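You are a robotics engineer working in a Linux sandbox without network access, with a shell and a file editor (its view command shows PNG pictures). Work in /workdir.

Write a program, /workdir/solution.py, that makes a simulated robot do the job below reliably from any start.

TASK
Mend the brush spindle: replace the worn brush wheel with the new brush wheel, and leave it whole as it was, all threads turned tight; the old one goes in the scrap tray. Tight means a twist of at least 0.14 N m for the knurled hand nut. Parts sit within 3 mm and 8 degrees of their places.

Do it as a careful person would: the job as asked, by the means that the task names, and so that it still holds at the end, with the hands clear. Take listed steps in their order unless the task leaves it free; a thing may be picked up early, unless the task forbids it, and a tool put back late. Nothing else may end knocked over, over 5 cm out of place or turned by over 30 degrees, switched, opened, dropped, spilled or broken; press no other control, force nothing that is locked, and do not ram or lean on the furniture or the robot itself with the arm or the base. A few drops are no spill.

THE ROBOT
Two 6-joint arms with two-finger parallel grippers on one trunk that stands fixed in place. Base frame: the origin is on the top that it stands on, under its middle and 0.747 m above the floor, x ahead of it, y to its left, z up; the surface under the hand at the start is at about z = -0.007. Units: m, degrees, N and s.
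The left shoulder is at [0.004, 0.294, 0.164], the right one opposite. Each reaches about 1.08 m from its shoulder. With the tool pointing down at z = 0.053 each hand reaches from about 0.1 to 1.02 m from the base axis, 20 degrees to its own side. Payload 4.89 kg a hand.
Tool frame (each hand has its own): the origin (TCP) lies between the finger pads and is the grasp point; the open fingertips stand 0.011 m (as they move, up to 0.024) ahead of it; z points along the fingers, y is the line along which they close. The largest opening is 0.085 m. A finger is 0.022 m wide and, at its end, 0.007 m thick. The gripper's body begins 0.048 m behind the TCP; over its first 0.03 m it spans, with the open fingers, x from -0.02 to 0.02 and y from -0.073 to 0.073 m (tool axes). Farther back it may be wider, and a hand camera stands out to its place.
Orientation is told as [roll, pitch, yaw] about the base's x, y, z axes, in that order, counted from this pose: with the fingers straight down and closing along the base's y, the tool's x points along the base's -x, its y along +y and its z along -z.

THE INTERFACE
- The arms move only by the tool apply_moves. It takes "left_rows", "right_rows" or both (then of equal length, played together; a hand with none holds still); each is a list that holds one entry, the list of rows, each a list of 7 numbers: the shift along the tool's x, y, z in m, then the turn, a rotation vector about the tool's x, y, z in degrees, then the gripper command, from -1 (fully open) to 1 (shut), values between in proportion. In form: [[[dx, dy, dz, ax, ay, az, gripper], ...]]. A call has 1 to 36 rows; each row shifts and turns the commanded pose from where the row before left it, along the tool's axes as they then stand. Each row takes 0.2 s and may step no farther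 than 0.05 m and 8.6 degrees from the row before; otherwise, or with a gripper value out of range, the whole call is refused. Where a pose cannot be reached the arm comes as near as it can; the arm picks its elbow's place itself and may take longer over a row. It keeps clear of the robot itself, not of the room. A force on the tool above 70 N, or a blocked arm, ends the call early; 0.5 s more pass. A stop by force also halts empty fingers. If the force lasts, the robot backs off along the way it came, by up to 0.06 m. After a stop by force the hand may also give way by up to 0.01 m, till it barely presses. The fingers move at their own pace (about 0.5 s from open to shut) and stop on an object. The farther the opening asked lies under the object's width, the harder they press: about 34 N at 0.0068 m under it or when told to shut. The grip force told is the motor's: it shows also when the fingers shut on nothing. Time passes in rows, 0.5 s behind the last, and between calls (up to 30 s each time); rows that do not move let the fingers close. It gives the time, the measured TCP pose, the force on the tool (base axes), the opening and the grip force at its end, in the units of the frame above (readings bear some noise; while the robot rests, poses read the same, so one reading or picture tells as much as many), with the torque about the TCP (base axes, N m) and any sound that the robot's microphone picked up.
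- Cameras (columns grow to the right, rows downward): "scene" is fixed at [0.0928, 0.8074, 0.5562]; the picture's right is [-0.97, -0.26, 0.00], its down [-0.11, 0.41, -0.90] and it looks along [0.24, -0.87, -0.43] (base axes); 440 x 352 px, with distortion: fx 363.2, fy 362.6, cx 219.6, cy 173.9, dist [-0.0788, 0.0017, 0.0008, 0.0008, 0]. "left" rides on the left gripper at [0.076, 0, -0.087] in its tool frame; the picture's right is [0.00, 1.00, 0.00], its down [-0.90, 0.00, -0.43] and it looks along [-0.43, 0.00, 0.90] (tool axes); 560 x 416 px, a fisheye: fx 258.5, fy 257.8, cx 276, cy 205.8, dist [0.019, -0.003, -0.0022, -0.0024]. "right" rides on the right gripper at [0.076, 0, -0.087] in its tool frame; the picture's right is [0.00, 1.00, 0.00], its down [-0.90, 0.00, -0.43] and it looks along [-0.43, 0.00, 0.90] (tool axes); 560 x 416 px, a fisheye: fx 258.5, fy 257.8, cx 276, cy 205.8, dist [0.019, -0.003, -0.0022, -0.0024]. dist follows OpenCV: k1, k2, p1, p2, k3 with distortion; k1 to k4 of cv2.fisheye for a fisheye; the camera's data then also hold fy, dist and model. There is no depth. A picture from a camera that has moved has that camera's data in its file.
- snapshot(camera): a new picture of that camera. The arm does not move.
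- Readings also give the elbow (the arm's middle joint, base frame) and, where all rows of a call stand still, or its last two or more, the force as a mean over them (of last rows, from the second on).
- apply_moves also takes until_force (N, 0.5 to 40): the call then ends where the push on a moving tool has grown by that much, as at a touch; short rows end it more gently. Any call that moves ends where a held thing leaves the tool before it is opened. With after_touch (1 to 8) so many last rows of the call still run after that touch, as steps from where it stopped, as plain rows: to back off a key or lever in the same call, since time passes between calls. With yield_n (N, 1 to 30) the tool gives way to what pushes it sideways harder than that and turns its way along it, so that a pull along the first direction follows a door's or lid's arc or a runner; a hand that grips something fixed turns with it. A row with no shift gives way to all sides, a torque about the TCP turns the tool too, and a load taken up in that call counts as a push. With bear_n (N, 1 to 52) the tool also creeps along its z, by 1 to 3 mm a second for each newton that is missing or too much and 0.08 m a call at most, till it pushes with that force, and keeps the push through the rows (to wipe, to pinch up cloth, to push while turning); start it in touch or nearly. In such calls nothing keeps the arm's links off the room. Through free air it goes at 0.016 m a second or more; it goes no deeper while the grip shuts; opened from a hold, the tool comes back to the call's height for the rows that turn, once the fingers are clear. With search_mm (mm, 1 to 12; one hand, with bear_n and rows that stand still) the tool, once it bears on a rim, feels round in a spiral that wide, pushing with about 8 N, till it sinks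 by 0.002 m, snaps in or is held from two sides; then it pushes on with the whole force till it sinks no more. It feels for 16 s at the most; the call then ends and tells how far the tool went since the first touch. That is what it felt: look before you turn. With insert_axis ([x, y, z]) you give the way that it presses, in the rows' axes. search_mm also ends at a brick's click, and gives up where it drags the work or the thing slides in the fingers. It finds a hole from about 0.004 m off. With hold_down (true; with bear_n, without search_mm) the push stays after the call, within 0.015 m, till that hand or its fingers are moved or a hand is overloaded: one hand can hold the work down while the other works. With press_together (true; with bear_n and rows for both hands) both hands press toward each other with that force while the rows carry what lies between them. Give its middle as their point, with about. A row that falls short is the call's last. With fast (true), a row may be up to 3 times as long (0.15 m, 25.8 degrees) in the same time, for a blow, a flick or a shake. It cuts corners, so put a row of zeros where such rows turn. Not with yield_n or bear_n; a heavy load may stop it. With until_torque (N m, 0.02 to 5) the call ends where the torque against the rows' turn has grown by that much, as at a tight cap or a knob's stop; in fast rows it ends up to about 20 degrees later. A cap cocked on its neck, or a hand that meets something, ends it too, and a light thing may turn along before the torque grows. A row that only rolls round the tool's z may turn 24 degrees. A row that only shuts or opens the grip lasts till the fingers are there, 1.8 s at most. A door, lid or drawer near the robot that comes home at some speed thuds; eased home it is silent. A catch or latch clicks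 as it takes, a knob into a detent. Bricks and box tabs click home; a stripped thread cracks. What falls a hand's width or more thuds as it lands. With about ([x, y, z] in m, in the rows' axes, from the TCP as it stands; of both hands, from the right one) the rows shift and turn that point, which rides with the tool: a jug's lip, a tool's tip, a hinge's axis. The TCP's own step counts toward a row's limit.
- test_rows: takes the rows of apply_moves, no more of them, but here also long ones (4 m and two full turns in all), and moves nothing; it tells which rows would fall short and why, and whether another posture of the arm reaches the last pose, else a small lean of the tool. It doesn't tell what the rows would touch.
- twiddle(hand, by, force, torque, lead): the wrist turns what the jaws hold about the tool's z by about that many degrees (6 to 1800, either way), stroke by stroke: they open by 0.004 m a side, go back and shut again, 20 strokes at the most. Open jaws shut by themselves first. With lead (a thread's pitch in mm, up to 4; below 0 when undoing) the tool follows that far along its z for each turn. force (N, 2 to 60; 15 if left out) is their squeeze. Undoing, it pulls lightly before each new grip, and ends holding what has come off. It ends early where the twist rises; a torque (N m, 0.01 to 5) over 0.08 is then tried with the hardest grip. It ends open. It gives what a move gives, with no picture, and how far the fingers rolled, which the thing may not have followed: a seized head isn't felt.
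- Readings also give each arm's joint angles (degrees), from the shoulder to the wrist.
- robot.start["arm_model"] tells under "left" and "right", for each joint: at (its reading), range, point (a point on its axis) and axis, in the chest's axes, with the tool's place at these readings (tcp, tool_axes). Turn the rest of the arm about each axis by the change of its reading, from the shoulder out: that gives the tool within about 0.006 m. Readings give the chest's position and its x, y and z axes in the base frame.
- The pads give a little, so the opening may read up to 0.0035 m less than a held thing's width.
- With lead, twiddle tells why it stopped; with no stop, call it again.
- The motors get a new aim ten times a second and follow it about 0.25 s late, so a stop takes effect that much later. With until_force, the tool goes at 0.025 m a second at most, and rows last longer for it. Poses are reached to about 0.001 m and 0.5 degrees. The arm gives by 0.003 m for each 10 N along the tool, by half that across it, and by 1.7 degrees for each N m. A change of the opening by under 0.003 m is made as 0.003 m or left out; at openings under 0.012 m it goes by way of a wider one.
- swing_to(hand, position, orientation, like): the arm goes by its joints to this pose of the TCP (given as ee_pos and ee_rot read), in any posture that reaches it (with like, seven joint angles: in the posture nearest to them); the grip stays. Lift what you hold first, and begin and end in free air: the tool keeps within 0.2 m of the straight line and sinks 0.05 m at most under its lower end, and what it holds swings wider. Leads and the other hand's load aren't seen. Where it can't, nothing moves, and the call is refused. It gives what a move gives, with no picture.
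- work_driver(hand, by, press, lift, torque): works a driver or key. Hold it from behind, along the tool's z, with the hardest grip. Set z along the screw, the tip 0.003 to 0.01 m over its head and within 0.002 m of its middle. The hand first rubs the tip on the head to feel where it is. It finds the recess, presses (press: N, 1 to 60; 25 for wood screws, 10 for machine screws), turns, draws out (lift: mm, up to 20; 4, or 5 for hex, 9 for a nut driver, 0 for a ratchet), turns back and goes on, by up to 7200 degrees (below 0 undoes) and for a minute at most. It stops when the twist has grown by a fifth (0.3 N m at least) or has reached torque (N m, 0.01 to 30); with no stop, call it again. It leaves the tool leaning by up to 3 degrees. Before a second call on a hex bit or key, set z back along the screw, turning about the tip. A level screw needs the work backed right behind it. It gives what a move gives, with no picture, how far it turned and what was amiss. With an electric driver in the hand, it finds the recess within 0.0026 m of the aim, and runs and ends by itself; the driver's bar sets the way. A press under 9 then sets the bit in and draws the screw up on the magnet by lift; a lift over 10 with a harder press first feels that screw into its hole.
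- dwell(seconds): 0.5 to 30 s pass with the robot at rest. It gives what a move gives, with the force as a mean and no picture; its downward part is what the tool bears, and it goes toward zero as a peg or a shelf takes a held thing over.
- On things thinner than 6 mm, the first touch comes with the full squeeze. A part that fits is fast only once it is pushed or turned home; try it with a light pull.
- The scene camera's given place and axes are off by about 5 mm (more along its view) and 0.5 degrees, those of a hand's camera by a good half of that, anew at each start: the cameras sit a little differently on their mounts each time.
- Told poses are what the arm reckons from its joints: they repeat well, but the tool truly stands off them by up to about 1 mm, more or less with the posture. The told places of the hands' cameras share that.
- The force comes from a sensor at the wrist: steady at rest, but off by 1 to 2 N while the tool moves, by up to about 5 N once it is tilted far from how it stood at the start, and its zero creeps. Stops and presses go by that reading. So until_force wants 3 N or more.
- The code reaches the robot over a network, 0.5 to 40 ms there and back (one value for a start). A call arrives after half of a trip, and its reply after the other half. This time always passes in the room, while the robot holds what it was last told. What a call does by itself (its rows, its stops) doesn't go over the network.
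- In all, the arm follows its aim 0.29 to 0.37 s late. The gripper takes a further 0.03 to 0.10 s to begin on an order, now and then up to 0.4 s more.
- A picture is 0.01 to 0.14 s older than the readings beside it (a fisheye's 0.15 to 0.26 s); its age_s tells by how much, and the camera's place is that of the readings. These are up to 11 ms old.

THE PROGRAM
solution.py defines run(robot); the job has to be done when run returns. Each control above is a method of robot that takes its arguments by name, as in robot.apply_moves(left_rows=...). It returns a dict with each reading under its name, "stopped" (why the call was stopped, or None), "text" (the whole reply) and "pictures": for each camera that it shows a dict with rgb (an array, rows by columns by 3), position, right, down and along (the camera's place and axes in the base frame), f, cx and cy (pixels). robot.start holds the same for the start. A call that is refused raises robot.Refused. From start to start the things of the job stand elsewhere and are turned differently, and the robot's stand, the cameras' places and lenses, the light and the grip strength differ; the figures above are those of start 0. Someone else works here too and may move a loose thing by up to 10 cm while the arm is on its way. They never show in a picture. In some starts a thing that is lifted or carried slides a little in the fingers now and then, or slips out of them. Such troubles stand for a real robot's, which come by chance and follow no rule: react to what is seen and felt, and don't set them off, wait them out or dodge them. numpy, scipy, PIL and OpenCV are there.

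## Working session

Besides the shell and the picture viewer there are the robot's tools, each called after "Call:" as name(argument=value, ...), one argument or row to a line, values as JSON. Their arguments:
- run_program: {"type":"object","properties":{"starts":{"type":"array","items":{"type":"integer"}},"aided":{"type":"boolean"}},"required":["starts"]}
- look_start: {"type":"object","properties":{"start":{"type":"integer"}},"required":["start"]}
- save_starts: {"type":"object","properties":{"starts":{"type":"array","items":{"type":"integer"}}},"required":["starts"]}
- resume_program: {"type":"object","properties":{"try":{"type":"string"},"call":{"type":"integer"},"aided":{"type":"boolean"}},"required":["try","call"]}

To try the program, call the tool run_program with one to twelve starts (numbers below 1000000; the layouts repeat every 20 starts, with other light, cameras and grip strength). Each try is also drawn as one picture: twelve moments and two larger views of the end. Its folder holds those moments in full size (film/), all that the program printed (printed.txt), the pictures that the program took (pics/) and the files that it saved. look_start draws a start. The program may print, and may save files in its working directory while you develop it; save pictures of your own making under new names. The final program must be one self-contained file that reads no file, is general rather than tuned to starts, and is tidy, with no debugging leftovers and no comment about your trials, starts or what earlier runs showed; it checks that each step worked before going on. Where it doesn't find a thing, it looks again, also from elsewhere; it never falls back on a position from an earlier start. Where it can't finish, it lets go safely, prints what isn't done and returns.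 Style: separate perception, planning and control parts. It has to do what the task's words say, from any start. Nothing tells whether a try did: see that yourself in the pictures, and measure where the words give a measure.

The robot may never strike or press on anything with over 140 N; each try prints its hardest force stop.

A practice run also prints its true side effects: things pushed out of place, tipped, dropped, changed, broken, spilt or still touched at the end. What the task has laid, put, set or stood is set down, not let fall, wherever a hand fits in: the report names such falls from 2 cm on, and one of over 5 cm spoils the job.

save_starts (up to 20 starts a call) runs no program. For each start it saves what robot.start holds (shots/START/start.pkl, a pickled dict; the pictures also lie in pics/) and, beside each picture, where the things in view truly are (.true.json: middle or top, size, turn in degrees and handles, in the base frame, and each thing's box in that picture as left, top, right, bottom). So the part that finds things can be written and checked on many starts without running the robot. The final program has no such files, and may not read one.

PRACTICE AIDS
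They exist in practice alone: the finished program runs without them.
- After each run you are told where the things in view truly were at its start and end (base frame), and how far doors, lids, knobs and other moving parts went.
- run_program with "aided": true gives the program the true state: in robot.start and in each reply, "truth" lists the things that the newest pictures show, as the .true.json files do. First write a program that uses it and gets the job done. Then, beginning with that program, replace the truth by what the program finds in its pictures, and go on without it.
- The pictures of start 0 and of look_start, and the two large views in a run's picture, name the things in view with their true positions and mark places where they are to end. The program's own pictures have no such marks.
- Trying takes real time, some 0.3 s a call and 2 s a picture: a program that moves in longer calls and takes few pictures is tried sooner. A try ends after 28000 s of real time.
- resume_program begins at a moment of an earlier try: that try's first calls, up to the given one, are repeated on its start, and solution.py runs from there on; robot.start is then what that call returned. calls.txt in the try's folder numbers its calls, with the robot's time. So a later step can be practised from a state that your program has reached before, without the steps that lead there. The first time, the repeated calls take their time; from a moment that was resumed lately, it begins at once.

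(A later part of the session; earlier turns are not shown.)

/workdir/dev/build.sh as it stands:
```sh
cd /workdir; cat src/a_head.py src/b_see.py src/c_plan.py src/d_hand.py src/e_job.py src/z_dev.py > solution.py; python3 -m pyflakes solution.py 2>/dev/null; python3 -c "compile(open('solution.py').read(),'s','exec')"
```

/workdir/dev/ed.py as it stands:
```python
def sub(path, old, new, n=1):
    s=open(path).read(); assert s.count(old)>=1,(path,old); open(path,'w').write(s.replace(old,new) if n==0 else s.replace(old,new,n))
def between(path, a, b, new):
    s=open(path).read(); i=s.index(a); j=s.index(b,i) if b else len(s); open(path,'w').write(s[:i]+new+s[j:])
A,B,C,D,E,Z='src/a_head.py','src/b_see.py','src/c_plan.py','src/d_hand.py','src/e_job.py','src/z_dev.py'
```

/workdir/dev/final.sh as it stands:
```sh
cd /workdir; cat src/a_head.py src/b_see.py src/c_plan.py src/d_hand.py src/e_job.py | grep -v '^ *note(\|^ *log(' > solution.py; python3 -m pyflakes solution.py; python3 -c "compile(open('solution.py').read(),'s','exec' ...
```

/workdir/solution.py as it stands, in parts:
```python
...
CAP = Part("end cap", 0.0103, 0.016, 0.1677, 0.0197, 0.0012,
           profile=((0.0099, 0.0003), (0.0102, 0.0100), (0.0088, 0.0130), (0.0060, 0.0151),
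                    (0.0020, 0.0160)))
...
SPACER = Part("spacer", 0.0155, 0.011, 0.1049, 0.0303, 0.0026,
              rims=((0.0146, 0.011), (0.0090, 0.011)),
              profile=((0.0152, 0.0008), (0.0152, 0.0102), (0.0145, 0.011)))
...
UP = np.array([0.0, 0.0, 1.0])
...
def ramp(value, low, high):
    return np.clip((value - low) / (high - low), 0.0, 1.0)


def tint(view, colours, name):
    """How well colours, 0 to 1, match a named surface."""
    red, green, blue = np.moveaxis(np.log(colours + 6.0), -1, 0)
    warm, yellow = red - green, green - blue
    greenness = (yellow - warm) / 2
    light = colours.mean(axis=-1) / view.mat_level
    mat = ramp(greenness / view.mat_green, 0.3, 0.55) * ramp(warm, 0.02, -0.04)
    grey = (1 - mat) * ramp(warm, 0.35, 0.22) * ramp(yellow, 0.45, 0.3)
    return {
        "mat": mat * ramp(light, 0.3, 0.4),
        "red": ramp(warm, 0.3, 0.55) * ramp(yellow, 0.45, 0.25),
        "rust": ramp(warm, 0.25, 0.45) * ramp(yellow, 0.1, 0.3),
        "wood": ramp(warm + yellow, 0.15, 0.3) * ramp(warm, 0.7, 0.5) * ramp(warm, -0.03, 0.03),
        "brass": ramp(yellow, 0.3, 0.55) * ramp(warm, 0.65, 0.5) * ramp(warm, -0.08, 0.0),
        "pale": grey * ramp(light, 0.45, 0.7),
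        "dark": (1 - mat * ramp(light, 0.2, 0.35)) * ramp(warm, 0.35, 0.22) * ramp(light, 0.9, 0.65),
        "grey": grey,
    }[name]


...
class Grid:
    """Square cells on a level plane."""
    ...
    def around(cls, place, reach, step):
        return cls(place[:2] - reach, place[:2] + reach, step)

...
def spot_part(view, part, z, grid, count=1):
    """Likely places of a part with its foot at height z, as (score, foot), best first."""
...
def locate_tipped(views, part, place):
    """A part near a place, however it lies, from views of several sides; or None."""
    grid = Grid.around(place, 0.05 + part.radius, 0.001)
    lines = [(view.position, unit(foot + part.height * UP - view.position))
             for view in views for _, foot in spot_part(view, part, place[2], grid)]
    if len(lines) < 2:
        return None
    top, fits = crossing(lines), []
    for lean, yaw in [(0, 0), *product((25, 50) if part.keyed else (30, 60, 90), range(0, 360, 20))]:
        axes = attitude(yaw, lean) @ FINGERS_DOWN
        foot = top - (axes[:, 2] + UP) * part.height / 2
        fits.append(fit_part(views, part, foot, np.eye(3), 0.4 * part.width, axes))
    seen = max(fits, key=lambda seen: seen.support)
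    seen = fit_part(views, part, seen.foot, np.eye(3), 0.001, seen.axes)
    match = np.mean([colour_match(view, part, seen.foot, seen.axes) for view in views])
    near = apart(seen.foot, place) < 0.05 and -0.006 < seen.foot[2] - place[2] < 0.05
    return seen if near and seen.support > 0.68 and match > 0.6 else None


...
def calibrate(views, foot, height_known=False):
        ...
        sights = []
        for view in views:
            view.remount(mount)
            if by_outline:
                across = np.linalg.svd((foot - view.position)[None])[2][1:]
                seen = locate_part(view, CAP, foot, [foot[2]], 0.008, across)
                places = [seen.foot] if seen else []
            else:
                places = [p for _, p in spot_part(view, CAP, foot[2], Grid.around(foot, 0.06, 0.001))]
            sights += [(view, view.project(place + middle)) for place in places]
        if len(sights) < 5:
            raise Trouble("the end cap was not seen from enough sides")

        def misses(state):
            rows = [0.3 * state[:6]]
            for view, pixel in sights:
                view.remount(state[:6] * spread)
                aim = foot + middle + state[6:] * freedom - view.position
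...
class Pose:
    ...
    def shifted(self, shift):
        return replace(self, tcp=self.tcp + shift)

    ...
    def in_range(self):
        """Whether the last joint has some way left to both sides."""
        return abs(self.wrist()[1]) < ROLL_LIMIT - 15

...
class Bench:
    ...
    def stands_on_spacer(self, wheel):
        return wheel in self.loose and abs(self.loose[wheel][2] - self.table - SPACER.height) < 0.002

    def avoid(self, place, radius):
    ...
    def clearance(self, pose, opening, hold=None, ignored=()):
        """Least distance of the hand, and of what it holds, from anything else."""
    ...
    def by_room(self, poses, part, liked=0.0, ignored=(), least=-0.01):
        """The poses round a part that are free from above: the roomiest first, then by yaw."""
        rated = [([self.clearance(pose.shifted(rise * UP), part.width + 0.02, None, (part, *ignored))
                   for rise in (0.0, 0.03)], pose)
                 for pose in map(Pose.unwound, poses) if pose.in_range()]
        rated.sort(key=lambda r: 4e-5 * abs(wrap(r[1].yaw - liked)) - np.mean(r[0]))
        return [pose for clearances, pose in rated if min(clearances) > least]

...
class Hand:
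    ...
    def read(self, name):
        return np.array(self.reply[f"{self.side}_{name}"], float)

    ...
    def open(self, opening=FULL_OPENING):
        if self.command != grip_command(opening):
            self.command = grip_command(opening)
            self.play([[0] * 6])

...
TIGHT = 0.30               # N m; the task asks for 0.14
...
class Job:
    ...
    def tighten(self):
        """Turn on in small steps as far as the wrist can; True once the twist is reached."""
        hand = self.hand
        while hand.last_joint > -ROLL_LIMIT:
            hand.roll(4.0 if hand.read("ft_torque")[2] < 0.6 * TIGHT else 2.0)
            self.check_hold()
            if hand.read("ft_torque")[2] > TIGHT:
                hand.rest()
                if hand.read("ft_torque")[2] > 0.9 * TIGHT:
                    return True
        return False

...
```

```bash
cd /workdir && python3 - <<'EOF'
exec(open('dev/ed.py').read())
sub(B,'''        "dark": (1 - mat * ramp(light, 0.2, 0.35)) * ramp(warm, 0.35, 0.22) * ramp(light, 0.9, 0.65),
''','''        "dark": ((1 - mat * ramp(light, 0.2, 0.35)) * ramp(warm, 0.35, 0.22)
                 * ramp(light, 0.9, 0.65)),
''')
sub(B,'''    for lean, yaw in [(0, 0), *product((25, 50) if part.keyed else (30, 60, 90), range(0, 360, 20))]:
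''','''    leans = (25, 50) if part.keyed else (30, 60, 90)
    for lean, yaw in [(0, 0), *product(leans, range(0, 360, 20))]:
''')
sub(B,'''                places = [p for _, p in spot_part(view, CAP, foot[2], Grid.around(foot, 0.06, 0.001))]
''','''                spots = spot_part(view, CAP, foot[2], Grid.around(foot, 0.06, 0.001))
                places = [place for _, place in spots]
''')
sub(C,'''        return wheel in self.loose and abs(self.loose[wheel][2] - self.table - SPACER.height) < 0.002
''','''        foot = self.loose.get(wheel)
        return foot is not None and abs(foot[2] - self.table - SPACER.height) < 0.002
''')
sub(C,'''        rated = [([self.clearance(pose.shifted(rise * UP), part.width + 0.02, None, (part, *ignored))
                   for rise in (0.0, 0.03)], pose)
                 for pose in map(Pose.unwound, poses) if pose.in_range()]
''','''        room = partial(self.clearance, opening=part.width + 0.02, ignored=(part, *ignored))
        rated = [([room(pose), room(pose.shifted(0.03 * UP))], pose)
                 for pose in map(Pose.unwound, poses) if pose.in_range()]
''')
EOF
sed -i 's/python3 -m pyflakes solution.py; //' dev/final.sh; sh dev/final.sh; grep -n "note(\|log(\"\|_STATE\|truth" solution.py; rm -rf dev/src_v3; cp -r src dev/src_v3
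```

```text
1622 solution.py
```

Call:
run_program(
  starts=[58,59,60,61,62,63,64,65,66,67,68,69],
)

```text
start 58: the program ran to its end; ended at 609 s after 388 calls; force stops 0; side effects: none; picture: runs/030_start58/film.png
truly, at the start (base frame, m): spindle stand middle [0.339, 0.157, 0.085], turned -83.0 degrees; black brush wheel middle [0.339, 0.157, 0.054], turned -83.0 degrees; new brush wheel middle [0.472, 0.031, 0.01], turned -172.0 degrees; buffing wheel middle [0.339, 0.157, 0.126], turned -83.0 degrees; clamp flange middle [0.339, 0.157, 0.143], turned -83.0 degrees; knurled hand nut middle [0.339, 0.157, 0.155], turned -83.0 degrees; end cap middle [0.339, 0.157, 0.173], turned -83.0 degrees; worn brush wheel middle [0.339, 0.157, 0.09], turned -83.0 degrees; scrap tray inside top [0.265, -0.061, 0.002], turned -113.0 degrees; leaflet middle [0.73, 0.055, 0.13], turned -95.0 degrees
truly, at the end (base frame, m): spindle stand middle [0.339, 0.157, 0.085], turned -83.0 degrees; black brush wheel middle [0.339, 0.157, 0.054], turned -83.0 degrees; new brush wheel middle [0.339, 0.157, 0.09], turned 158.0 degrees; buffing wheel middle [0.339, 0.157, 0.126], turned -79.0 degrees; clamp flange middle [0.338, 0.157, 0.143], turned -82.0 degrees; knurled hand nut middle [0.339, 0.157, 0.155], turned -153.0 degrees; end cap middle [0.339, 0.157, 0.173], turned 10.0 degrees; worn brush wheel middle [0.268, -0.058, 0.014], turned -82.0 degrees; scrap tray inside top [0.265, -0.061, 0.002], turned -113.0 degrees; scrap tray middle [0.265, -0.061, 0.009], turned -113.0 degrees
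The spindle is mended and the worn wheel lies in the scrap tray.

start 59: the program ran to its end; ended at 705 s after 434 calls; force stops 0; side effects: none; picture: runs/030_start59/film.png
truly, at the start (base frame, m): spindle stand middle [0.443, 0.301, 0.083], turned -52.0 degrees; black brush wheel middle [0.443, 0.301, 0.052], turned -52.0 degrees; new brush wheel middle [0.197, 0.19, 0.008], turned 151.0 degrees; buffing wheel middle [0.443, 0.301, 0.123], turned -52.0 degrees; clamp flange middle [0.443, 0.301, 0.14], turned -52.0 degrees; knurled hand nut middle [0.443, 0.301, 0.153], turned -52.0 degrees; end cap middle [0.443, 0.301, 0.171], turned -52.0 degrees; worn brush wheel middle [0.443, 0.301, 0.087], turned -52.0 degrees; scrap tray inside top [0.387, 0.001, -0.001], turned -91.0 degrees; scrap tray middle [0.387, 0.001, 0.006], turned -91.0 degrees
truly, at the end (base frame, m): spindle stand middle [0.443, 0.301, 0.083], turned -52.0 degrees; black brush wheel middle [0.443, 0.301, 0.052], turned -52.0 degrees; new brush wheel middle [0.444, 0.301, 0.087], turned 127.0 degrees; buffing wheel middle [0.443, 0.301, 0.123], turned 6.0 degrees; clamp flange middle [0.443, 0.301, 0.14], turned -52.0 degrees; knurled hand nut middle [0.443, 0.301, 0.153], turned -98.0 degrees; end cap middle [0.443, 0.301, 0.171], turned -54.0 degrees; worn brush wheel middle [0.387, 0.005, 0.012], turned -49.0 degrees; scrap tray inside top [0.387, 0.001, -0.001], turned -91.0 degrees; scrap tray middle [0.387, 0.001, 0.006], turned -91.0 degrees
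Setback: the buffing wheel slipped out of the fingers
The spindle is mended and the worn wheel lies in the scrap tray.

start 60: the program ran to its end; ended at 612 s after 391 calls; force stops 0; side effects: none; picture: runs/030_start60/film.png
truly, at the start (base frame, m): spindle stand middle [0.351, -0.022, 0.084], turned -117.0 degrees; black brush wheel middle [0.351, -0.022, 0.053], turned -117.0 degrees; new brush wheel middle [0.365, 0.243, 0.009], turned -32.0 degrees; buffing wheel middle [0.351, -0.022, 0.125], turned -117.0 degrees; clamp flange middle [0.351, -0.023, 0.142], turned -117.0 degrees; knurled hand nut middle [0.351, -0.022, 0.154], turned -117.0 degrees; end cap middle [0.351, -0.022, 0.172], turned -117.0 degrees; worn brush wheel middle [0.351, -0.022, 0.089], turned -117.0 degrees; scrap tray inside top [0.218, -0.216, 0.001], turned -108.0 degrees; bearing oil bottle cap middle [0.612, -0.609, 0.116], turned -100.0 degrees; leaflet middle [0.559, -0.055, 0.129], turned -105.0 degrees; bearing oil bottle middle [0.612, -0.609, 0.06], turned -100.0 degrees
truly, at the end (base frame, m): spindle stand middle [0.351, -0.022, 0.084], turned -117.0 degrees; black brush wheel middle [0.351, -0.022, 0.053], turned -117.0 degrees; new brush wheel middle [0.351, -0.023, 0.089], turned -59.0 degrees; buffing wheel middle [0.351, -0.022, 0.125], turned -117.0 degrees; clamp flange middle [0.351, -0.023, 0.142], turned -117.0 degrees; knurled hand nut middle [0.351, -0.022, 0.154], turned 138.0 degrees; end cap middle [0.351, -0.022, 0.172], turned -115.0 degrees; worn brush wheel middle [0.218, -0.222, 0.013], turned -117.0 degrees; scrap tray inside top [0.218, -0.216, 0.001], turned -108.0 degrees; leaflet middle [0.559, -0.055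, 0.129], turned -105.0 degrees
The spindle is mended and the worn wheel lies in the scrap tray.

start 61: the program ran to its end; ended at 602 s after 389 calls; force stops 0; side effects: none; picture: runs/030_start61/film.png
truly, at the start (base frame, m): spindle stand middle [0.43, 0.059, 0.087], turned -142.0 degrees; black brush wheel middle [0.43, 0.059, 0.056], turned -142.0 degrees; new brush wheel middle [0.227, 0.304, 0.012], turned -107.0 degrees; buffing wheel middle [0.43, 0.059, 0.127], turned -142.0 degrees; clamp flange middle [0.43, 0.059, 0.144], turned -142.0 degrees; knurled hand nut middle [0.43, 0.059, 0.157], turned -142.0 degrees; end cap middle [0.43, 0.059, 0.175], turned -142.0 degrees; worn brush wheel middle [0.43, 0.059, 0.091], turned -142.0 degrees; scrap tray inside top [0.469, -0.144, 0.003], turned -67.0 degrees; leaflet middle [0.65, 0.148, 0.132], turned -74.0 degrees
truly, at the end (base frame, m): spindle stand middle [0.43, 0.059, 0.087], turned -142.0 degrees; black brush wheel middle [0.43, 0.059, 0.056], turned -142.0 degrees; new brush wheel middle [0.43, 0.059, 0.091], turned -80.0 degrees; buffing wheel middle [0.43, 0.059, 0.127], turned -142.0 degrees; clamp flange middle [0.429, 0.059, 0.144], turned -140.0 degrees; knurled hand nut middle [0.43, 0.059, 0.157], turned 94.0 degrees; end cap middle [0.43, 0.059, 0.175], turned -144.0 degrees; worn brush wheel middle [0.47, -0.145, 0.016], turned -172.0 degrees; scrap tray inside top [0.469, -0.144, 0.003], turned -67.0 degrees
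The spindle is mended and the worn wheel lies in the scrap tray.

start 62: the program ran to its end; ended at 661 s after 392 calls; force stops 0; side effects: none; picture: runs/030_start62/film.png
truly, at the start (base frame, m): spindle stand middle [0.209, 0.055, 0.08], turned -79.0 degrees; black brush wheel middle [0.209, 0.055, 0.048], turned -79.0 degrees; new brush wheel middle [0.337, 0.188, 0.004], turned 160.0 degrees; buffing wheel middle [0.209, 0.055, 0.12], turned -79.0 degrees; clamp flange middle [0.209, 0.055, 0.137], turned -79.0 degrees; knurled hand nut middle [0.209, 0.055, 0.15], turned -79.0 degrees; end cap middle [0.209, 0.055, 0.168], turned -79.0 degrees; worn brush wheel middle [0.209, 0.055, 0.084], turned -79.0 degrees; scrap tray inside top [0.33, -0.124, -0.004], turned -105.0 degrees; leaflet middle [0.589, 0.084, 0.124], turned -80.0 degrees; scrap tray middle [0.33, -0.124, 0.003], turned -105.0 degrees; bearing oil bottle cap middle [0.668, -0.387, 0.111], turned -84.0 degrees
truly, at the end (base frame, m): spindle stand middle [0.209, 0.055, 0.08], turned -79.0 degrees; black brush wheel middle [0.209, 0.055, 0.048], turned -79.0 degrees; new brush wheel middle [0.209, 0.055, 0.084], turned 161.0 degrees; buffing wheel middle [0.209, 0.055, 0.12], turned -20.0 degrees; clamp flange middle [0.209, 0.055, 0.137], turned 101.0 degrees; knurled hand nut middle [0.209, 0.055, 0.15], turned 111.0 degrees; end cap middle [0.209, 0.055, 0.168], turned -64.0 degrees; worn brush wheel middle [0.331, -0.121, 0.008], turned -78.0 degrees; scrap tray inside top [0.33, -0.124, -0.004], turned -105.0 degrees; scrap tray middle [0.33, -0.124, 0.003], turned -105.0 degrees; leaflet middle [0.589, 0.084, 0.124], turned -80.0 degrees
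The spindle is mended and the worn wheel lies in the scrap tray.

start 63: the program ran to its end; ended at 657 s after 418 calls; force stops 0; side effects: none; picture: runs/030_start63/film.png
truly, at the start (base frame, m): spindle stand middle [0.254, 0.073, 0.078], turned -109.0 degrees; black brush wheel middle [0.254, 0.073, 0.047], turned -109.0 degrees; new brush wheel middle [0.386, 0.28, 0.003], turned -131.0 degrees; buffing wheel middle [0.254, 0.073, 0.118], turned -109.0 degrees; clamp flange middle [0.254, 0.073, 0.135], turned -109.0 degrees; knurled hand nut middle [0.254, 0.073, 0.148], turned -109.0 degrees; end cap middle [0.254, 0.073, 0.166], turned -109.0 degrees; worn brush wheel middle [0.254, 0.073, 0.082], turned -109.0 degrees; scrap tray inside top [0.153, -0.15, -0.006], turned -80.0 degrees; spares box lid middle [0.674, 0.56, 0.057], turned -91.0 degrees; leaflet middle [0.616, 0.117, 0.123], turned -98.0 degrees; bearing oil bottle cap middle [0.616, -0.458, 0.109], turned -94.0 degrees; spares box middle [0.674, 0.56, 0.028], turned -91.0 degrees; bearing oil bottle middle [0.616, -0.458, 0.053], turned -94.0 degrees
truly, at the end (base frame, m): spindle stand middle [0.253, 0.073, 0.078], turned -109.0 degrees; black brush wheel middle [0.253, 0.073, 0.047], turned -109.0 degrees; new brush wheel middle [0.254, 0.073, 0.082], turned -113.0 degrees; buffing wheel middle [0.254, 0.073, 0.118], turned -109.0 degrees; clamp flange middle [0.254, 0.073, 0.135], turned -76.0 degrees; knurled hand nut middle [0.253, 0.073, 0.148], turned -149.0 degrees; end cap middle [0.253, 0.073, 0.166], turned -144.0 degrees; worn brush wheel middle [0.155, -0.148, 0.007], turned -109.0 degrees; scrap tray inside top [0.153, -0.15, -0.006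], turned -80.0 degrees
Setback: stopped in row 6 (left hand): the held thing left the tool; the commanded pose is now the measured one
The spindle is mended and the worn wheel lies in the scrap tray.

start 64: the program ran to its end; ended at 636 s after 387 calls; force stops 0; side effects: none; picture: runs/030_start64/film.png
truly, at the start (base frame, m): spindle stand middle [0.254, 0.011, 0.082], turned -92.0 degrees; black brush wheel middle [0.254, 0.011, 0.051], turned -92.0 degrees; new brush wheel middle [0.291, 0.171, 0.007], turned -135.0 degrees; buffing wheel middle [0.254, 0.011, 0.122], turned -92.0 degrees; clamp flange middle [0.254, 0.011, 0.139], turned -92.0 degrees; knurled hand nut middle [0.254, 0.011, 0.152], turned -92.0 degrees; end cap middle [0.254, 0.011, 0.17], turned -92.0 degrees; worn brush wheel middle [0.254, 0.011, 0.087], turned -92.0 degrees; scrap tray inside top [0.235, -0.205, -0.002], turned -135.0 degrees; leaflet middle [0.596, 0.004, 0.127], turned -89.0 degrees; bearing oil bottle cap middle [0.536, -0.537, 0.114], turned -103.0 degrees
truly, at the end (base frame, m): spindle stand middle [0.254, 0.011, 0.082], turned -93.0 degrees; black brush wheel middle [0.254, 0.011, 0.051], turned -93.0 degrees; new brush wheel middle [0.255, 0.011, 0.087], turned -153.0 degrees; buffing wheel middle [0.255, 0.012, 0.122], turned -93.0 degrees; clamp flange middle [0.255, 0.012, 0.139], turned -77.0 degrees; knurled hand nut middle [0.254, 0.011, 0.152], turned 113.0 degrees; end cap middle [0.254, 0.011, 0.17], turned -123.0 degrees; worn brush wheel middle [0.236, -0.2, 0.011], turned -93.0 degrees; scrap tray inside top [0.235, -0.205, -0.002], turned -135.0 degrees; leaflet middle [0.596, 0.004, 0.127], turned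 -89.0 degrees
The spindle is mended and the worn wheel lies in the scrap tray.

start 65: the program ran to its end; ended at 610 s after 386 calls; force stops 0; side effects: none; picture: runs/030_start65/film.png
truly, at the start (base frame, m): spindle stand middle [0.235, 0.122, 0.082], turned -81.0 degrees; black brush wheel middle [0.235, 0.122, 0.05], turned -81.0 degrees; new brush wheel middle [0.275, 0.291, 0.007], turned -82.0 degrees; buffing wheel middle [0.235, 0.122, 0.122], turned -81.0 degrees; clamp flange middle [0.235, 0.122, 0.139], turned -81.0 degrees; knurled hand nut middle [0.235, 0.122, 0.152], turned -81.0 degrees; end cap middle [0.235, 0.122, 0.17], turned -81.0 degrees; worn brush wheel middle [0.235, 0.122, 0.086], turned -81.0 degrees; scrap tray inside top [0.19, -0.107, -0.002], turned -78.0 degrees; spares box lid middle [0.523, 0.682, 0.061], turned -78.0 degrees; leaflet middle [0.521, 0.227, 0.127], turned -68.0 degrees; spares box middle [0.523, 0.682, 0.032], turned -78.0 degrees; bearing oil bottle cap middle [0.711, -0.321, 0.113], turned -81.0 degrees
truly, at the end (base frame, m): spindle stand middle [0.235, 0.122, 0.082], turned -81.0 degrees; black brush wheel middle [0.235, 0.122, 0.05], turned -81.0 degrees; new brush wheel middle [0.235, 0.122, 0.086], turned -22.0 degrees; buffing wheel middle [0.235, 0.122, 0.122], turned -80.0 degrees; clamp flange middle [0.235, 0.122, 0.139], turned -66.0 degrees; knurled hand nut middle [0.235, 0.122, 0.152], turned -121.0 degrees; end cap middle [0.235, 0.122, 0.17], turned -79.0 degrees; worn brush wheel middle [0.193, -0.104, 0.011], turned -80.0 degrees; scrap tray inside top [0.19, -0.107, -0.002], turned -78.0 degrees; scrap tray middle [0.19, -0.107, 0.005], turned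 -78.0 degrees; leaflet middle [0.521, 0.227, 0.127], turned -68.0 degrees
The spindle is mended and the worn wheel lies in the scrap tray.

start 66: the program ran to its end; ended at 687 s after 433 calls; force stops 0; side effects: none; picture: runs/030_start66/film.png
truly, at the start (base frame, m): spindle stand middle [0.343, 0.14, 0.085], turned -67.0 degrees; black brush wheel middle [0.343, 0.14, 0.053], turned -67.0 degrees; new brush wheel middle [0.23, 0.299, 0.01], turned -117.0 degrees; buffing wheel middle [0.343, 0.14, 0.125], turned -67.0 degrees; clamp flange middle [0.343, 0.14, 0.142], turned -67.0 degrees; knurled hand nut middle [0.343, 0.14, 0.155], turned -67.0 degrees; end cap middle [0.343, 0.14, 0.173], turned -67.0 degrees; worn brush wheel middle [0.343, 0.14, 0.089], turned -67.0 degrees; scrap tray inside top [0.387, -0.137, 0.001], turned -110.0 degrees; leaflet middle [0.576, 0.224, 0.13], turned -88.0 degrees; scrap tray middle [0.387, -0.137, 0.008], turned -110.0 degrees
truly, at the end (base frame, m): spindle stand middle [0.343, 0.14, 0.085], turned -67.0 degrees; black brush wheel middle [0.343, 0.14, 0.053], turned -67.0 degrees; new brush wheel middle [0.343, 0.14, 0.089], turned -126.0 degrees; buffing wheel middle [0.343, 0.14, 0.125], turned -67.0 degrees; clamp flange middle [0.343, 0.14, 0.142], turned -52.0 degrees; knurled hand nut middle [0.343, 0.14, 0.155], turned 176.0 degrees; end cap middle [0.343, 0.14, 0.173], turned -67.0 degrees; worn brush wheel middle [0.386, -0.135, 0.014], turned -82.0 degrees; scrap tray inside top [0.387, -0.137, 0.001], turned -110.0 degrees; scrap tray middle [0.387, -0.137, 0.008], turned -110.0 degrees
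Setback: the spacer slipped in the fingers
Setback: the spacer slipped in the fingers
The spindle is mended and the worn wheel lies in the scrap tray.

start 67: the program ran to its end; ended at 649 s after 421 calls; force stops 0; side effects: none; picture: runs/030_start67/film.png
truly, at the start (base frame, m): spindle stand middle [0.32, -0.024, 0.082], turned -33.0 degrees; black brush wheel middle [0.32, -0.024, 0.051], turned -33.0 degrees; new brush wheel middle [0.333, 0.199, 0.007], turned 66.0 degrees; buffing wheel middle [0.32, -0.024, 0.123], turned -33.0 degrees; clamp flange middle [0.32, -0.024, 0.14], turned -33.0 degrees; knurled hand nut middle [0.32, -0.024, 0.152], turned -33.0 degrees; end cap middle [0.32, -0.024, 0.17], turned -33.0 degrees; worn brush wheel middle [0.32, -0.024, 0.087], turned -33.0 degrees; scrap tray inside top [0.364, -0.239, -0.001], turned -112.0 degrees; leaflet middle [0.575, 0.013, 0.127], turned -89.0 degrees; bearing oil bottle cap middle [0.71, -0.491, 0.114], turned -90.0 degrees
truly, at the end (base frame, m): spindle stand middle [0.32, -0.024, 0.082], turned -33.0 degrees; black brush wheel middle [0.32, -0.023, 0.051], turned -31.0 degrees; new brush wheel middle [0.32, -0.023, 0.087], turned 89.0 degrees; buffing wheel middle [0.32, -0.023, 0.123], turned -32.0 degrees; clamp flange middle [0.321, -0.024, 0.14], turned -33.0 degrees; knurled hand nut middle [0.32, -0.024, 0.152], turned 101.0 degrees; end cap middle [0.32, -0.024, 0.17], turned -31.0 degrees; worn brush wheel middle [0.365, -0.239, 0.011], turned -123.0 degrees; scrap tray inside top [0.364, -0.239, -0.001], turned -112.0 degrees; leaflet middle [0.575, 0.013, 0.127], turned -89.0 degrees
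Setback: the buffing wheel slipped in the fingers
Setback: the spacer slipped in the fingers
The spindle is mended and the worn wheel lies in the scrap tray.

start 68: the program ran to its end; ended at 634 s after 391 calls; force stops 0; side effects: none; picture: runs/030_start68/film.png
truly, at the start (base frame, m): spindle stand middle [0.349, 0.12, 0.08], turned -98.0 degrees; black brush wheel middle [0.349, 0.12, 0.049], turned -98.0 degrees; new brush wheel middle [0.309, 0.282, 0.005], turned -148.0 degrees; buffing wheel middle [0.349, 0.12, 0.121], turned -98.0 degrees; clamp flange middle [0.349, 0.12, 0.138], turned -98.0 degrees; knurled hand nut middle [0.349, 0.12, 0.15], turned -98.0 degrees; end cap middle [0.349, 0.12, 0.168], turned -98.0 degrees; worn brush wheel middle [0.349, 0.12, 0.085], turned -98.0 degrees; scrap tray inside top [0.338, -0.115, -0.003], turned -85.0 degrees; leaflet middle [0.599, 0.256, 0.125], turned -74.0 degrees; spares box lid middle [0.611, 0.665, 0.059], turned -80.0 degrees
truly, at the end (base frame, m): spindle stand middle [0.349, 0.12, 0.08], turned -98.0 degrees; black brush wheel middle [0.349, 0.12, 0.049], turned -98.0 degrees; new brush wheel middle [0.35, 0.12, 0.085], turned -158.0 degrees; buffing wheel middle [0.35, 0.12, 0.121], turned -100.0 degrees; clamp flange middle [0.349, 0.119, 0.138], turned -112.0 degrees; knurled hand nut middle [0.349, 0.12, 0.15], turned 84.0 degrees; end cap middle [0.349, 0.12, 0.168], turned -144.0 degrees; worn brush wheel middle [0.339, -0.115, 0.009], turned -98.0 degrees; scrap tray inside top [0.338, -0.115, -0.003], turned -85.0 degrees; scrap tray middle [0.338, -0.115, 0.004], turned -85.0 degrees
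The spindle is mended and the worn wheel lies in the scrap tray.

start 69: the program ran to its end; ended at 717 s after 446 calls; force stops 0; side effects: none; picture: runs/030_start69/film.png
truly, at the start (base frame, m): spindle stand middle [0.312, 0.054, 0.078], turned -51.0 degrees; black brush wheel middle [0.312, 0.054, 0.047], turned -51.0 degrees; new brush wheel middle [0.263, 0.246, 0.003], turned -49.0 degrees; buffing wheel middle [0.312, 0.054, 0.119], turned -51.0 degrees; clamp flange middle [0.312, 0.054, 0.136], turned -51.0 degrees; knurled hand nut middle [0.312, 0.054, 0.148], turned -51.0 degrees; end cap middle [0.312, 0.054, 0.166], turned -51.0 degrees; worn brush wheel middle [0.312, 0.054, 0.083], turned -51.0 degrees; scrap tray inside top [0.332, -0.131, -0.005], turned -80.0 degrees; leaflet middle [0.591, 0.044, 0.123], turned -85.0 degrees
truly, at the end (base frame, m): spindle stand middle [0.313, 0.054, 0.078], turned -51.0 degrees; black brush wheel middle [0.313, 0.054, 0.047], turned -50.0 degrees; new brush wheel middle [0.313, 0.055, 0.083], turned -50.0 degrees; buffing wheel middle [0.312, 0.055, 0.119], turned -52.0 degrees; clamp flange middle [0.313, 0.055, 0.136], turned -35.0 degrees; knurled hand nut middle [0.313, 0.054, 0.148], turned -31.0 degrees; end cap middle [0.313, 0.054, 0.166], turned -53.0 degrees; worn brush wheel middle [0.335, -0.129, 0.007], turned -46.0 degrees; scrap tray inside top [0.332, -0.131, -0.005], turned -80.0 degrees; scrap tray middle [0.332, -0.131, 0.002], turned -80.0 degrees; leaflet middle [0.591, 0.044, 0.123], turned -85.0 degrees
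Setback: stopped in row 32 (left hand): the held thing left the tool; the commanded pose is now the measured one
Setback: the spacer stopped short or slid, and needs a new grip
The spindle is mended and the worn wheel lies in the scrap tray.
```

View /workdir/runs/030_start66/film.png

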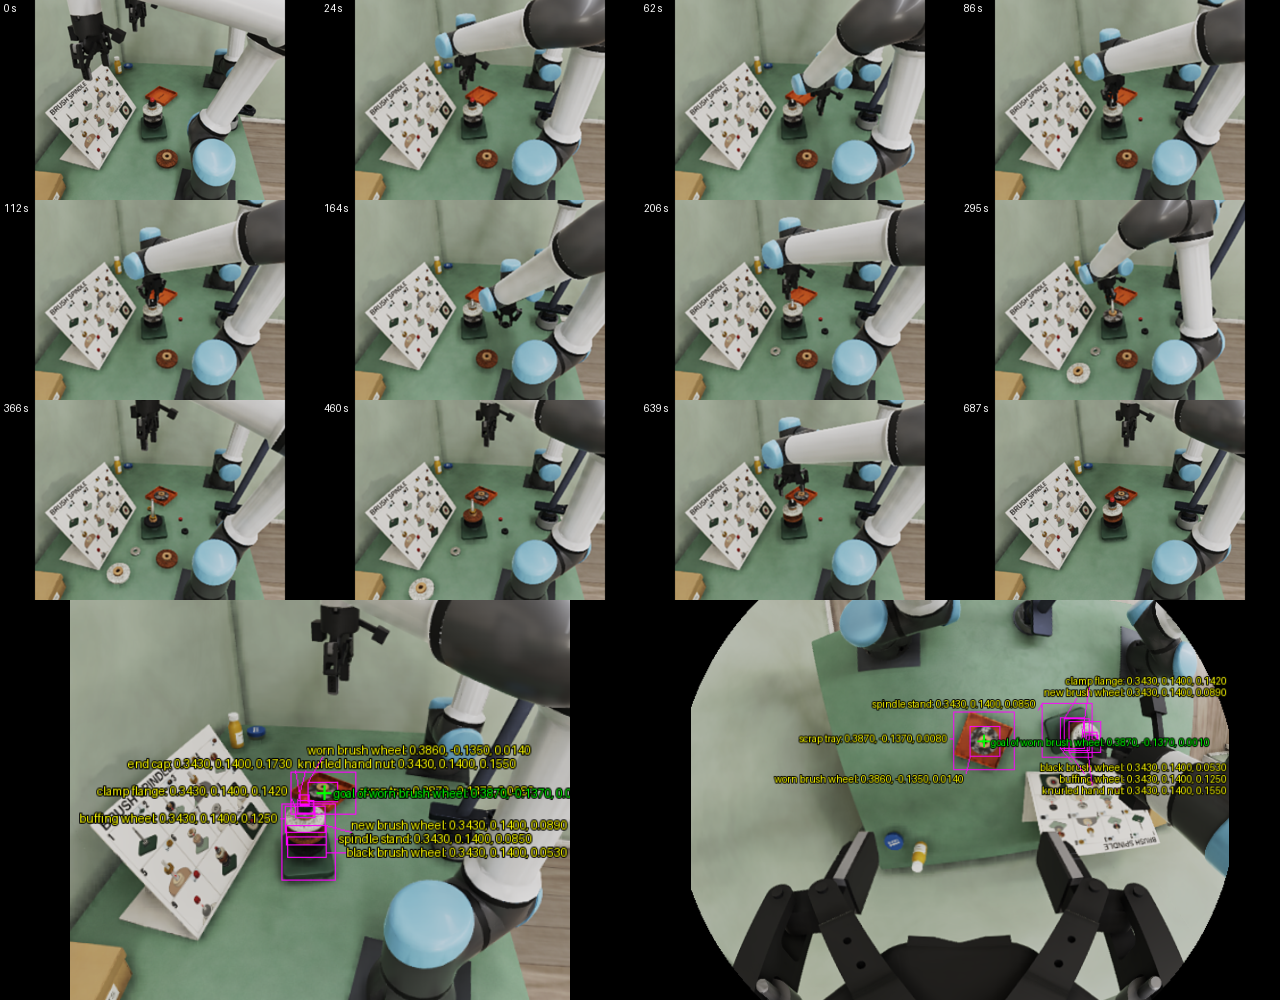

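```bash
cd /workdir && ls runs/030_start66 runs/030_start66/film; ls runs/030_start66/pics | head -5; tail -45 runs/030_start66/calls.txt | cut -c1-200
```

```text
runs/030_start66:
calls.txt
film
film.png
pics
printed.txt
solution.py

runs/030_start66/film:
00_0s.png
01_24s.png
02_62s.png
03_86s.png
04_112s.png
05_164s.png
06_206s.png
07_295s.png
08_366s.png
09_460s.png
10_639s.png
11_687s.png
000_left.json
000_left.png
000_right.json
000_right.png
000_scene.json
389 629.5 s apply_moves
390 630.4 s apply_moves
391 631.2 s apply_moves
392 632.1 s apply_moves
393 633.0 s apply_moves
394 633.9 s apply_moves
395 634.8 s apply_moves
396 635.8 s dwell
397 636.9 s apply_moves
398 638.0 s apply_moves
399 639.3 s apply_moves
400 639.3 s test_rows
401 642.2 s apply_moves
402 643.2 s dwell
403 643.2 s snapshot
404 644.2 s apply_moves
405 645.5 s apply_moves
406 647.6 s apply_moves
407 648.7 s apply_moves
408 649.7 s dwell
409 649.7 s snapshot
410 649.8 s test_rows
411 656.5 s apply_moves
412 657.5 s dwell
413 657.5 s snapshot
414 658.4 s apply_moves
415 661.0 s apply_moves
416 662.1 s apply_moves
417 663.0 s apply_moves
418 664.3 s apply_moves
419 665.8 s apply_moves
420 666.7 s apply_moves
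421 668.8 s apply_moves
422 670.9 s apply_moves
423 672.2 s apply_moves
424 673.5 s apply_moves
425 676.6 s apply_moves
426 677.6 s dwell
427 677.6 s snapshot
428 681.3 s apply_moves
429 682.3 s dwell
430 682.3 s snapshot
431 685.8 s apply_moves
432 686.8 s dwell
433 686.8 s snapshot
```

```bash
cd /workdir && for d in runs/029*; do echo -n "${d#runs/029_} "; grep "tighten>rest" $d/log.txt | tail -1 | grep -o "Tz [-0-9.]*" | tr '\n' ' '; grep "NOTE nut" $d/log.txt | grep -o "\[[^]]*\]" | head -1 | tr '\n' ' '; grep -o "'heard': '[^']*'" $d/log.txt | sort | uniq -c | tr -s ' ' | tr '\n' ';'; echo; done; grep -B14 -A3 "NOTE nut" runs/029_start50/log.txt | cut -c1-200
```

```text
start46 Tz 0.46 [-0.1 0.4 0.2]  1 'heard': 'pop'; 1 'heard': 'snap';
start47 Tz 0.39 [-0.3 -0.3 0.7]  1 'heard': 'pop'; 1 'heard': 'snap';
start48 Tz 0.44 [0.1 -0.4 0.3]  1 'heard': 'pop'; 1 'heard': 'snap';
start49 Tz 0.54 [0.3 -0.1 0.4]  1 'heard': 'pop'; 1 'heard': 'snap'; 1 'heard': 'thud';
start50 Tz 0.59 [0.1 -0.0 0.3]  1 'heard': 'pop'; 1 'heard': 'snap';
start51 Tz 0.3 [-0.3 -0.4 0.1]  1 'heard': 'pop'; 1 'heard': 'snap';
start52 Tz 0.39 [0.3 -0.1 0.3]  1 'heard': 'pop'; 1 'heard': 'snap';
start53 Tz 0.4 [-0.3 -0.4 0.8]  1 'heard': 'pop'; 1 'heard': 'snap';
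start54 Tz 0.76 [0.2 -0.3 -0.2]  1 'heard': 'pop'; 1 'heard': 'snap';
start55 Tz 0.56 [0.1 -0.1 0.2]  1 'heard': 'pop'; 1 'heard': 'snap';
start56 Tz 0.5 [0.2 -0.2 -0.0]  1 'heard': 'pop'; 1 'heard': 'snap';
start57 Tz 0.66 [-0.3 -0.2 0.2]  1 'heard': 'pop'; 1 'heard': 'snap';
337 t544.8 attempt>fit_nut>regrip_nut>open [452.3 96.5 170.1] [0.2 0.1 170.8] F [-0.2 -0.8 -0.3] Tz 0.0 op 0.0465 0.1   | in hand [0.3 0.5 -0.8] t0
338 t548.2 attempt>fit_nut>regrip_nut>roll [452.4 96.7 169.7] [-0.1 -0.1 140.9] F [-0.3 -1.0 -0.2] Tz 0.01 op 0.0465 0.1   | in hand [-0.2 0.8 -0.4] t0
339 t549.1 attempt>fit_nut>regrip_nut>move [452.4 96.6 169.7] [-0.1 -0.1 140.7] F [-0.2 -0.9 -0.5] Tz 0.01 op 0.0465 0.1   | in hand [-0.1 0.8 -0.4] t0
340 t550.8 fit_nut>regrip_nut>shut_on>open [452.4 96.6 169.9] [-0.1 -0.1 140.7] F [-0.2 -0.9 -0.1] Tz 0.02 op 0.0336 37.4   | in hand [-0.1 0.8 -0.6] t0
341 t553.0 attempt>fit_nut>roll [452.6 96.4 169.2] [-0.3 -0.1 -20.2] F [0.4 0.1 0.1] Tz -0.14 op 0.0336 37.6 STOP stopped in row 8 (left hand): the torque grew by the amount asked; the commanded pose 
342 t553.8 attempt>fit_nut>tighten>roll [452.6 96.4 169.2] [-0.3 -0.1 -23.4] F [0.5 -0.4 -0.2] Tz 0.16 op 0.0336 37.7   | in hand [-0.4 -0.5 0.1] t0
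343 t554.7 attempt>fit_nut>tighten>roll [452.6 96.4 169.2] [-0.3 -0.1 -27.4] F [0.0 -0.2 0.2] Tz 0.2 op 0.0336 37.1   | in hand [-0.4 -0.5 0.1] t0
344 t555.5 attempt>fit_nut>tighten>roll [452.6 96.4 169.1] [-0.3 -0.1 -29.3] F [-0.3 -0.5 0.7] Tz 0.22 op 0.0336 37.5   | in hand [-0.4 -0.5 0.2] t0
345 t556.4 attempt>fit_nut>tighten>roll [452.6 96.4 169.1] [-0.3 -0.1 -31.5] F [0.2 -1.0 -0.1] Tz 0.23 op 0.0336 37.2   | in hand [-0.3 -0.5 0.2] t0
346 t557.2 attempt>fit_nut>tighten>roll [452.6 96.4 169.1] [-0.3 -0.1 -33.3] F [-0.3 -0.7 0.3] Tz 0.25 op 0.0336 37.5   | in hand [-0.3 -0.5 0.2] t0
347 t558.1 attempt>fit_nut>tighten>roll [452.6 96.4 169.1] [-0.3 -0.1 -35.4] F [0.3 -0.8 0.3] Tz 0.26 op 0.0336 37.7   | in hand [-0.3 -0.5 0.2] t0
348 t558.9 attempt>fit_nut>tighten>roll [452.6 96.4 169.1] [-0.3 -0.1 -37.3] F [0.2 -1.0 0.2] Tz 0.24 op 0.0336 38.2   | in hand [-0.3 -0.5 0.2] t0
349 t559.8 attempt>fit_nut>tighten>roll [452.6 96.4 169.1] [-0.3 -0.1 -38.6] F [-0.4 -1.3 0.0] Tz 0.63 op 0.0336 37.6   | in hand [-0.3 -0.6 0.2] t0
350 t560.8 attempt>fit_nut>tighten>rest [452.6 96.4 169.1] [-0.3 -0.1 -38.8] F [-0.3 -1.4 0.3] Tz 0.59 op 0.0336 37.1   | in hand [-0.3 -0.6 0.2] t0
NOTE nut hand nut snap 46 [0.1 -0.0 0.3] sup 0.00 vs truth [0.7 0.3 -0.1] tilt 0 yaw 158.0
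351 t561.8 fit_nut>leave_on_spindle>let_go>open [452.6 96.3 169.1] [-0.3 -0.1 -39.8] F [-0.2 -1.1 0.1] Tz 0.01 op 0.0515 0.0   
352 t562.6 fit_nut>leave_on_spindle>let_go>move [452.3 96.0 209.5] [-0.3 -0.2 -39.8] F [0.1 -0.5 -0.4] Tz 0.0 op 0.0515 0.1   
353 t563.7 fit_nut>leave_on_spindle>let_go>open [452.3 95.9 209.4] [0.2 0.1 -39.8] F [0.4 -0.3 -0.3] Tz 0.0 op 0.0851 0.0   
```

```bash
cd /workdir && grep -l "crack" runs/*/log.txt runs/*/printed.txt; for d in runs/02[3-9]*; do [ -f $d/log.txt ] && grep -q tighten $d/log.txt && { echo -n "${d#runs/0} "; grep "tighten>" $d/log.txt | grep -o "Tz [-0-9.]*" | sed 's/Tz //; s/^0//' | tr '\n' ' '; echo; }; done
```

```text
23_start15 .18 .2 .23 .25 .25 .25 .25 .71 .7 
23_start2 .2 .18 .22 .23 .24 .25 .5 .49 
23_start5 .19 .22 .22 .24 .26 .28 .28 .28 .58 .56 
23_start9 .09 .14 .18 .2 .21 .24 .26 .26 .26 .29 .35 .34 
25_start20 .14 .15 .2 .21 .22 .26 .24 .25 .43 .43 
25_start21 .14 .18 .18 .21 .24 .24 .25 .23 .19 .14 .56 .53 
25_start23 .12 .16 .21 .19 .22 .11 .25 .26 .26 .27 .27 .39 .37 
25_start24 .2 .21 .25 .26 .25 .26 .61 .55 
25_start26 .23 .25 .27 .25 .24 .55 .46 
25_start28 .06 .09 .1 .2 .2 .21 .19 .26 .23 .17 .33 .31 
25_start30 .14 .2 .21 .23 .24 .25 .25 .27 .67 .66 
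25_start31 .19 .24 .23 .24 .25 .23 .26 .27 .57 .59 
25_start32 .16 .21 .23 .24 .24 .22 .24 .41 .35 
25_start33 .16 .18 .19 .22 .23 .26 .25 .25 .34 .41 
25_start34 .2 .22 .25 .26 .26 .27 .62 .6 
26_start27 .17 .2 .21 .23 .23 .24 .22 .49 .48 
26_start35 .17 .2 .21 .23 .21 .24 .25 .4 .37 
26_start36 .16 .2 .23 .25 .26 .27 .27 .28 .44 .44 
26_start37 .07 .11 .14 .2 .17 .22 .25 .25 .23 .26 .24 .46 .44 
26_start38 .14 .17 .19 .22 .24 .26 .26 .27 .26 .38 .37 
26_start40 .11 .15 .1 .19 .21 .22 .22 .19 .32 .33 
26_start41 .07 .1 .13 .19 .19 .22 .24 .23 .23 .24 .57 .51 
26_start42 .17 .2 .22 .24 .25 .25 .25 .59 .49 
26_start43 .19 .19 .24 .25 .26 .27 .29 .28 .66 .63 
26_start44 .18 .2 .21 .23 .25 .25 .26 .26 .5 .41 
26_start45 .19 .21 .25 .26 .27 .27 .25 .58 .53 
29_start46 .17 .2 .2 .25 .23 .26 .48 .46 
29_start47 .15 .19 .2 .19 .21 .18 .21 .26 .4 .39 
29_start48 .15 .19 .21 .22 .23 .23 .25 .32 .25 .5 .44 
29_start49 .14 .18 .2 .24 .25 .26 .24 .26 .55 .54 
29_start50 .16 .2 .22 .23 .25 .26 .24 .63 .59 
29_start51 .21 .18 .22 .24 .25 .26 .25 .38 .3 
29_start52 .18 .19 .2 .21 .24 .26 .26 .27 .47 .39 
29_start53 .08 .12 .15 .2 .23 .23 .24 .24 .24 .45 .4 
29_start54 .2 .23 .24 .26 .26 .25 .27 .75 .76 
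29_start55 .19 .22 .25 .25 .25 .25 .59 .56 
29_start56 .17 .2 .22 .23 .25 .24 .24 .53 .5 
29_start57 .18 .2 .22 .24 .24 .25 .25 .72 .66 
```

```bash
cd /workdir && cp solution.py dev/final_v1.py && python3 - <<'EOF'
exec(open('dev/ed.py').read())
sub(E,'''< 0.6 * TIGHT else 2.0)''','''< 0.6 * TIGHT else 1.0)''')
EOF
sh dev/build.sh
```

```text
(no output)
```

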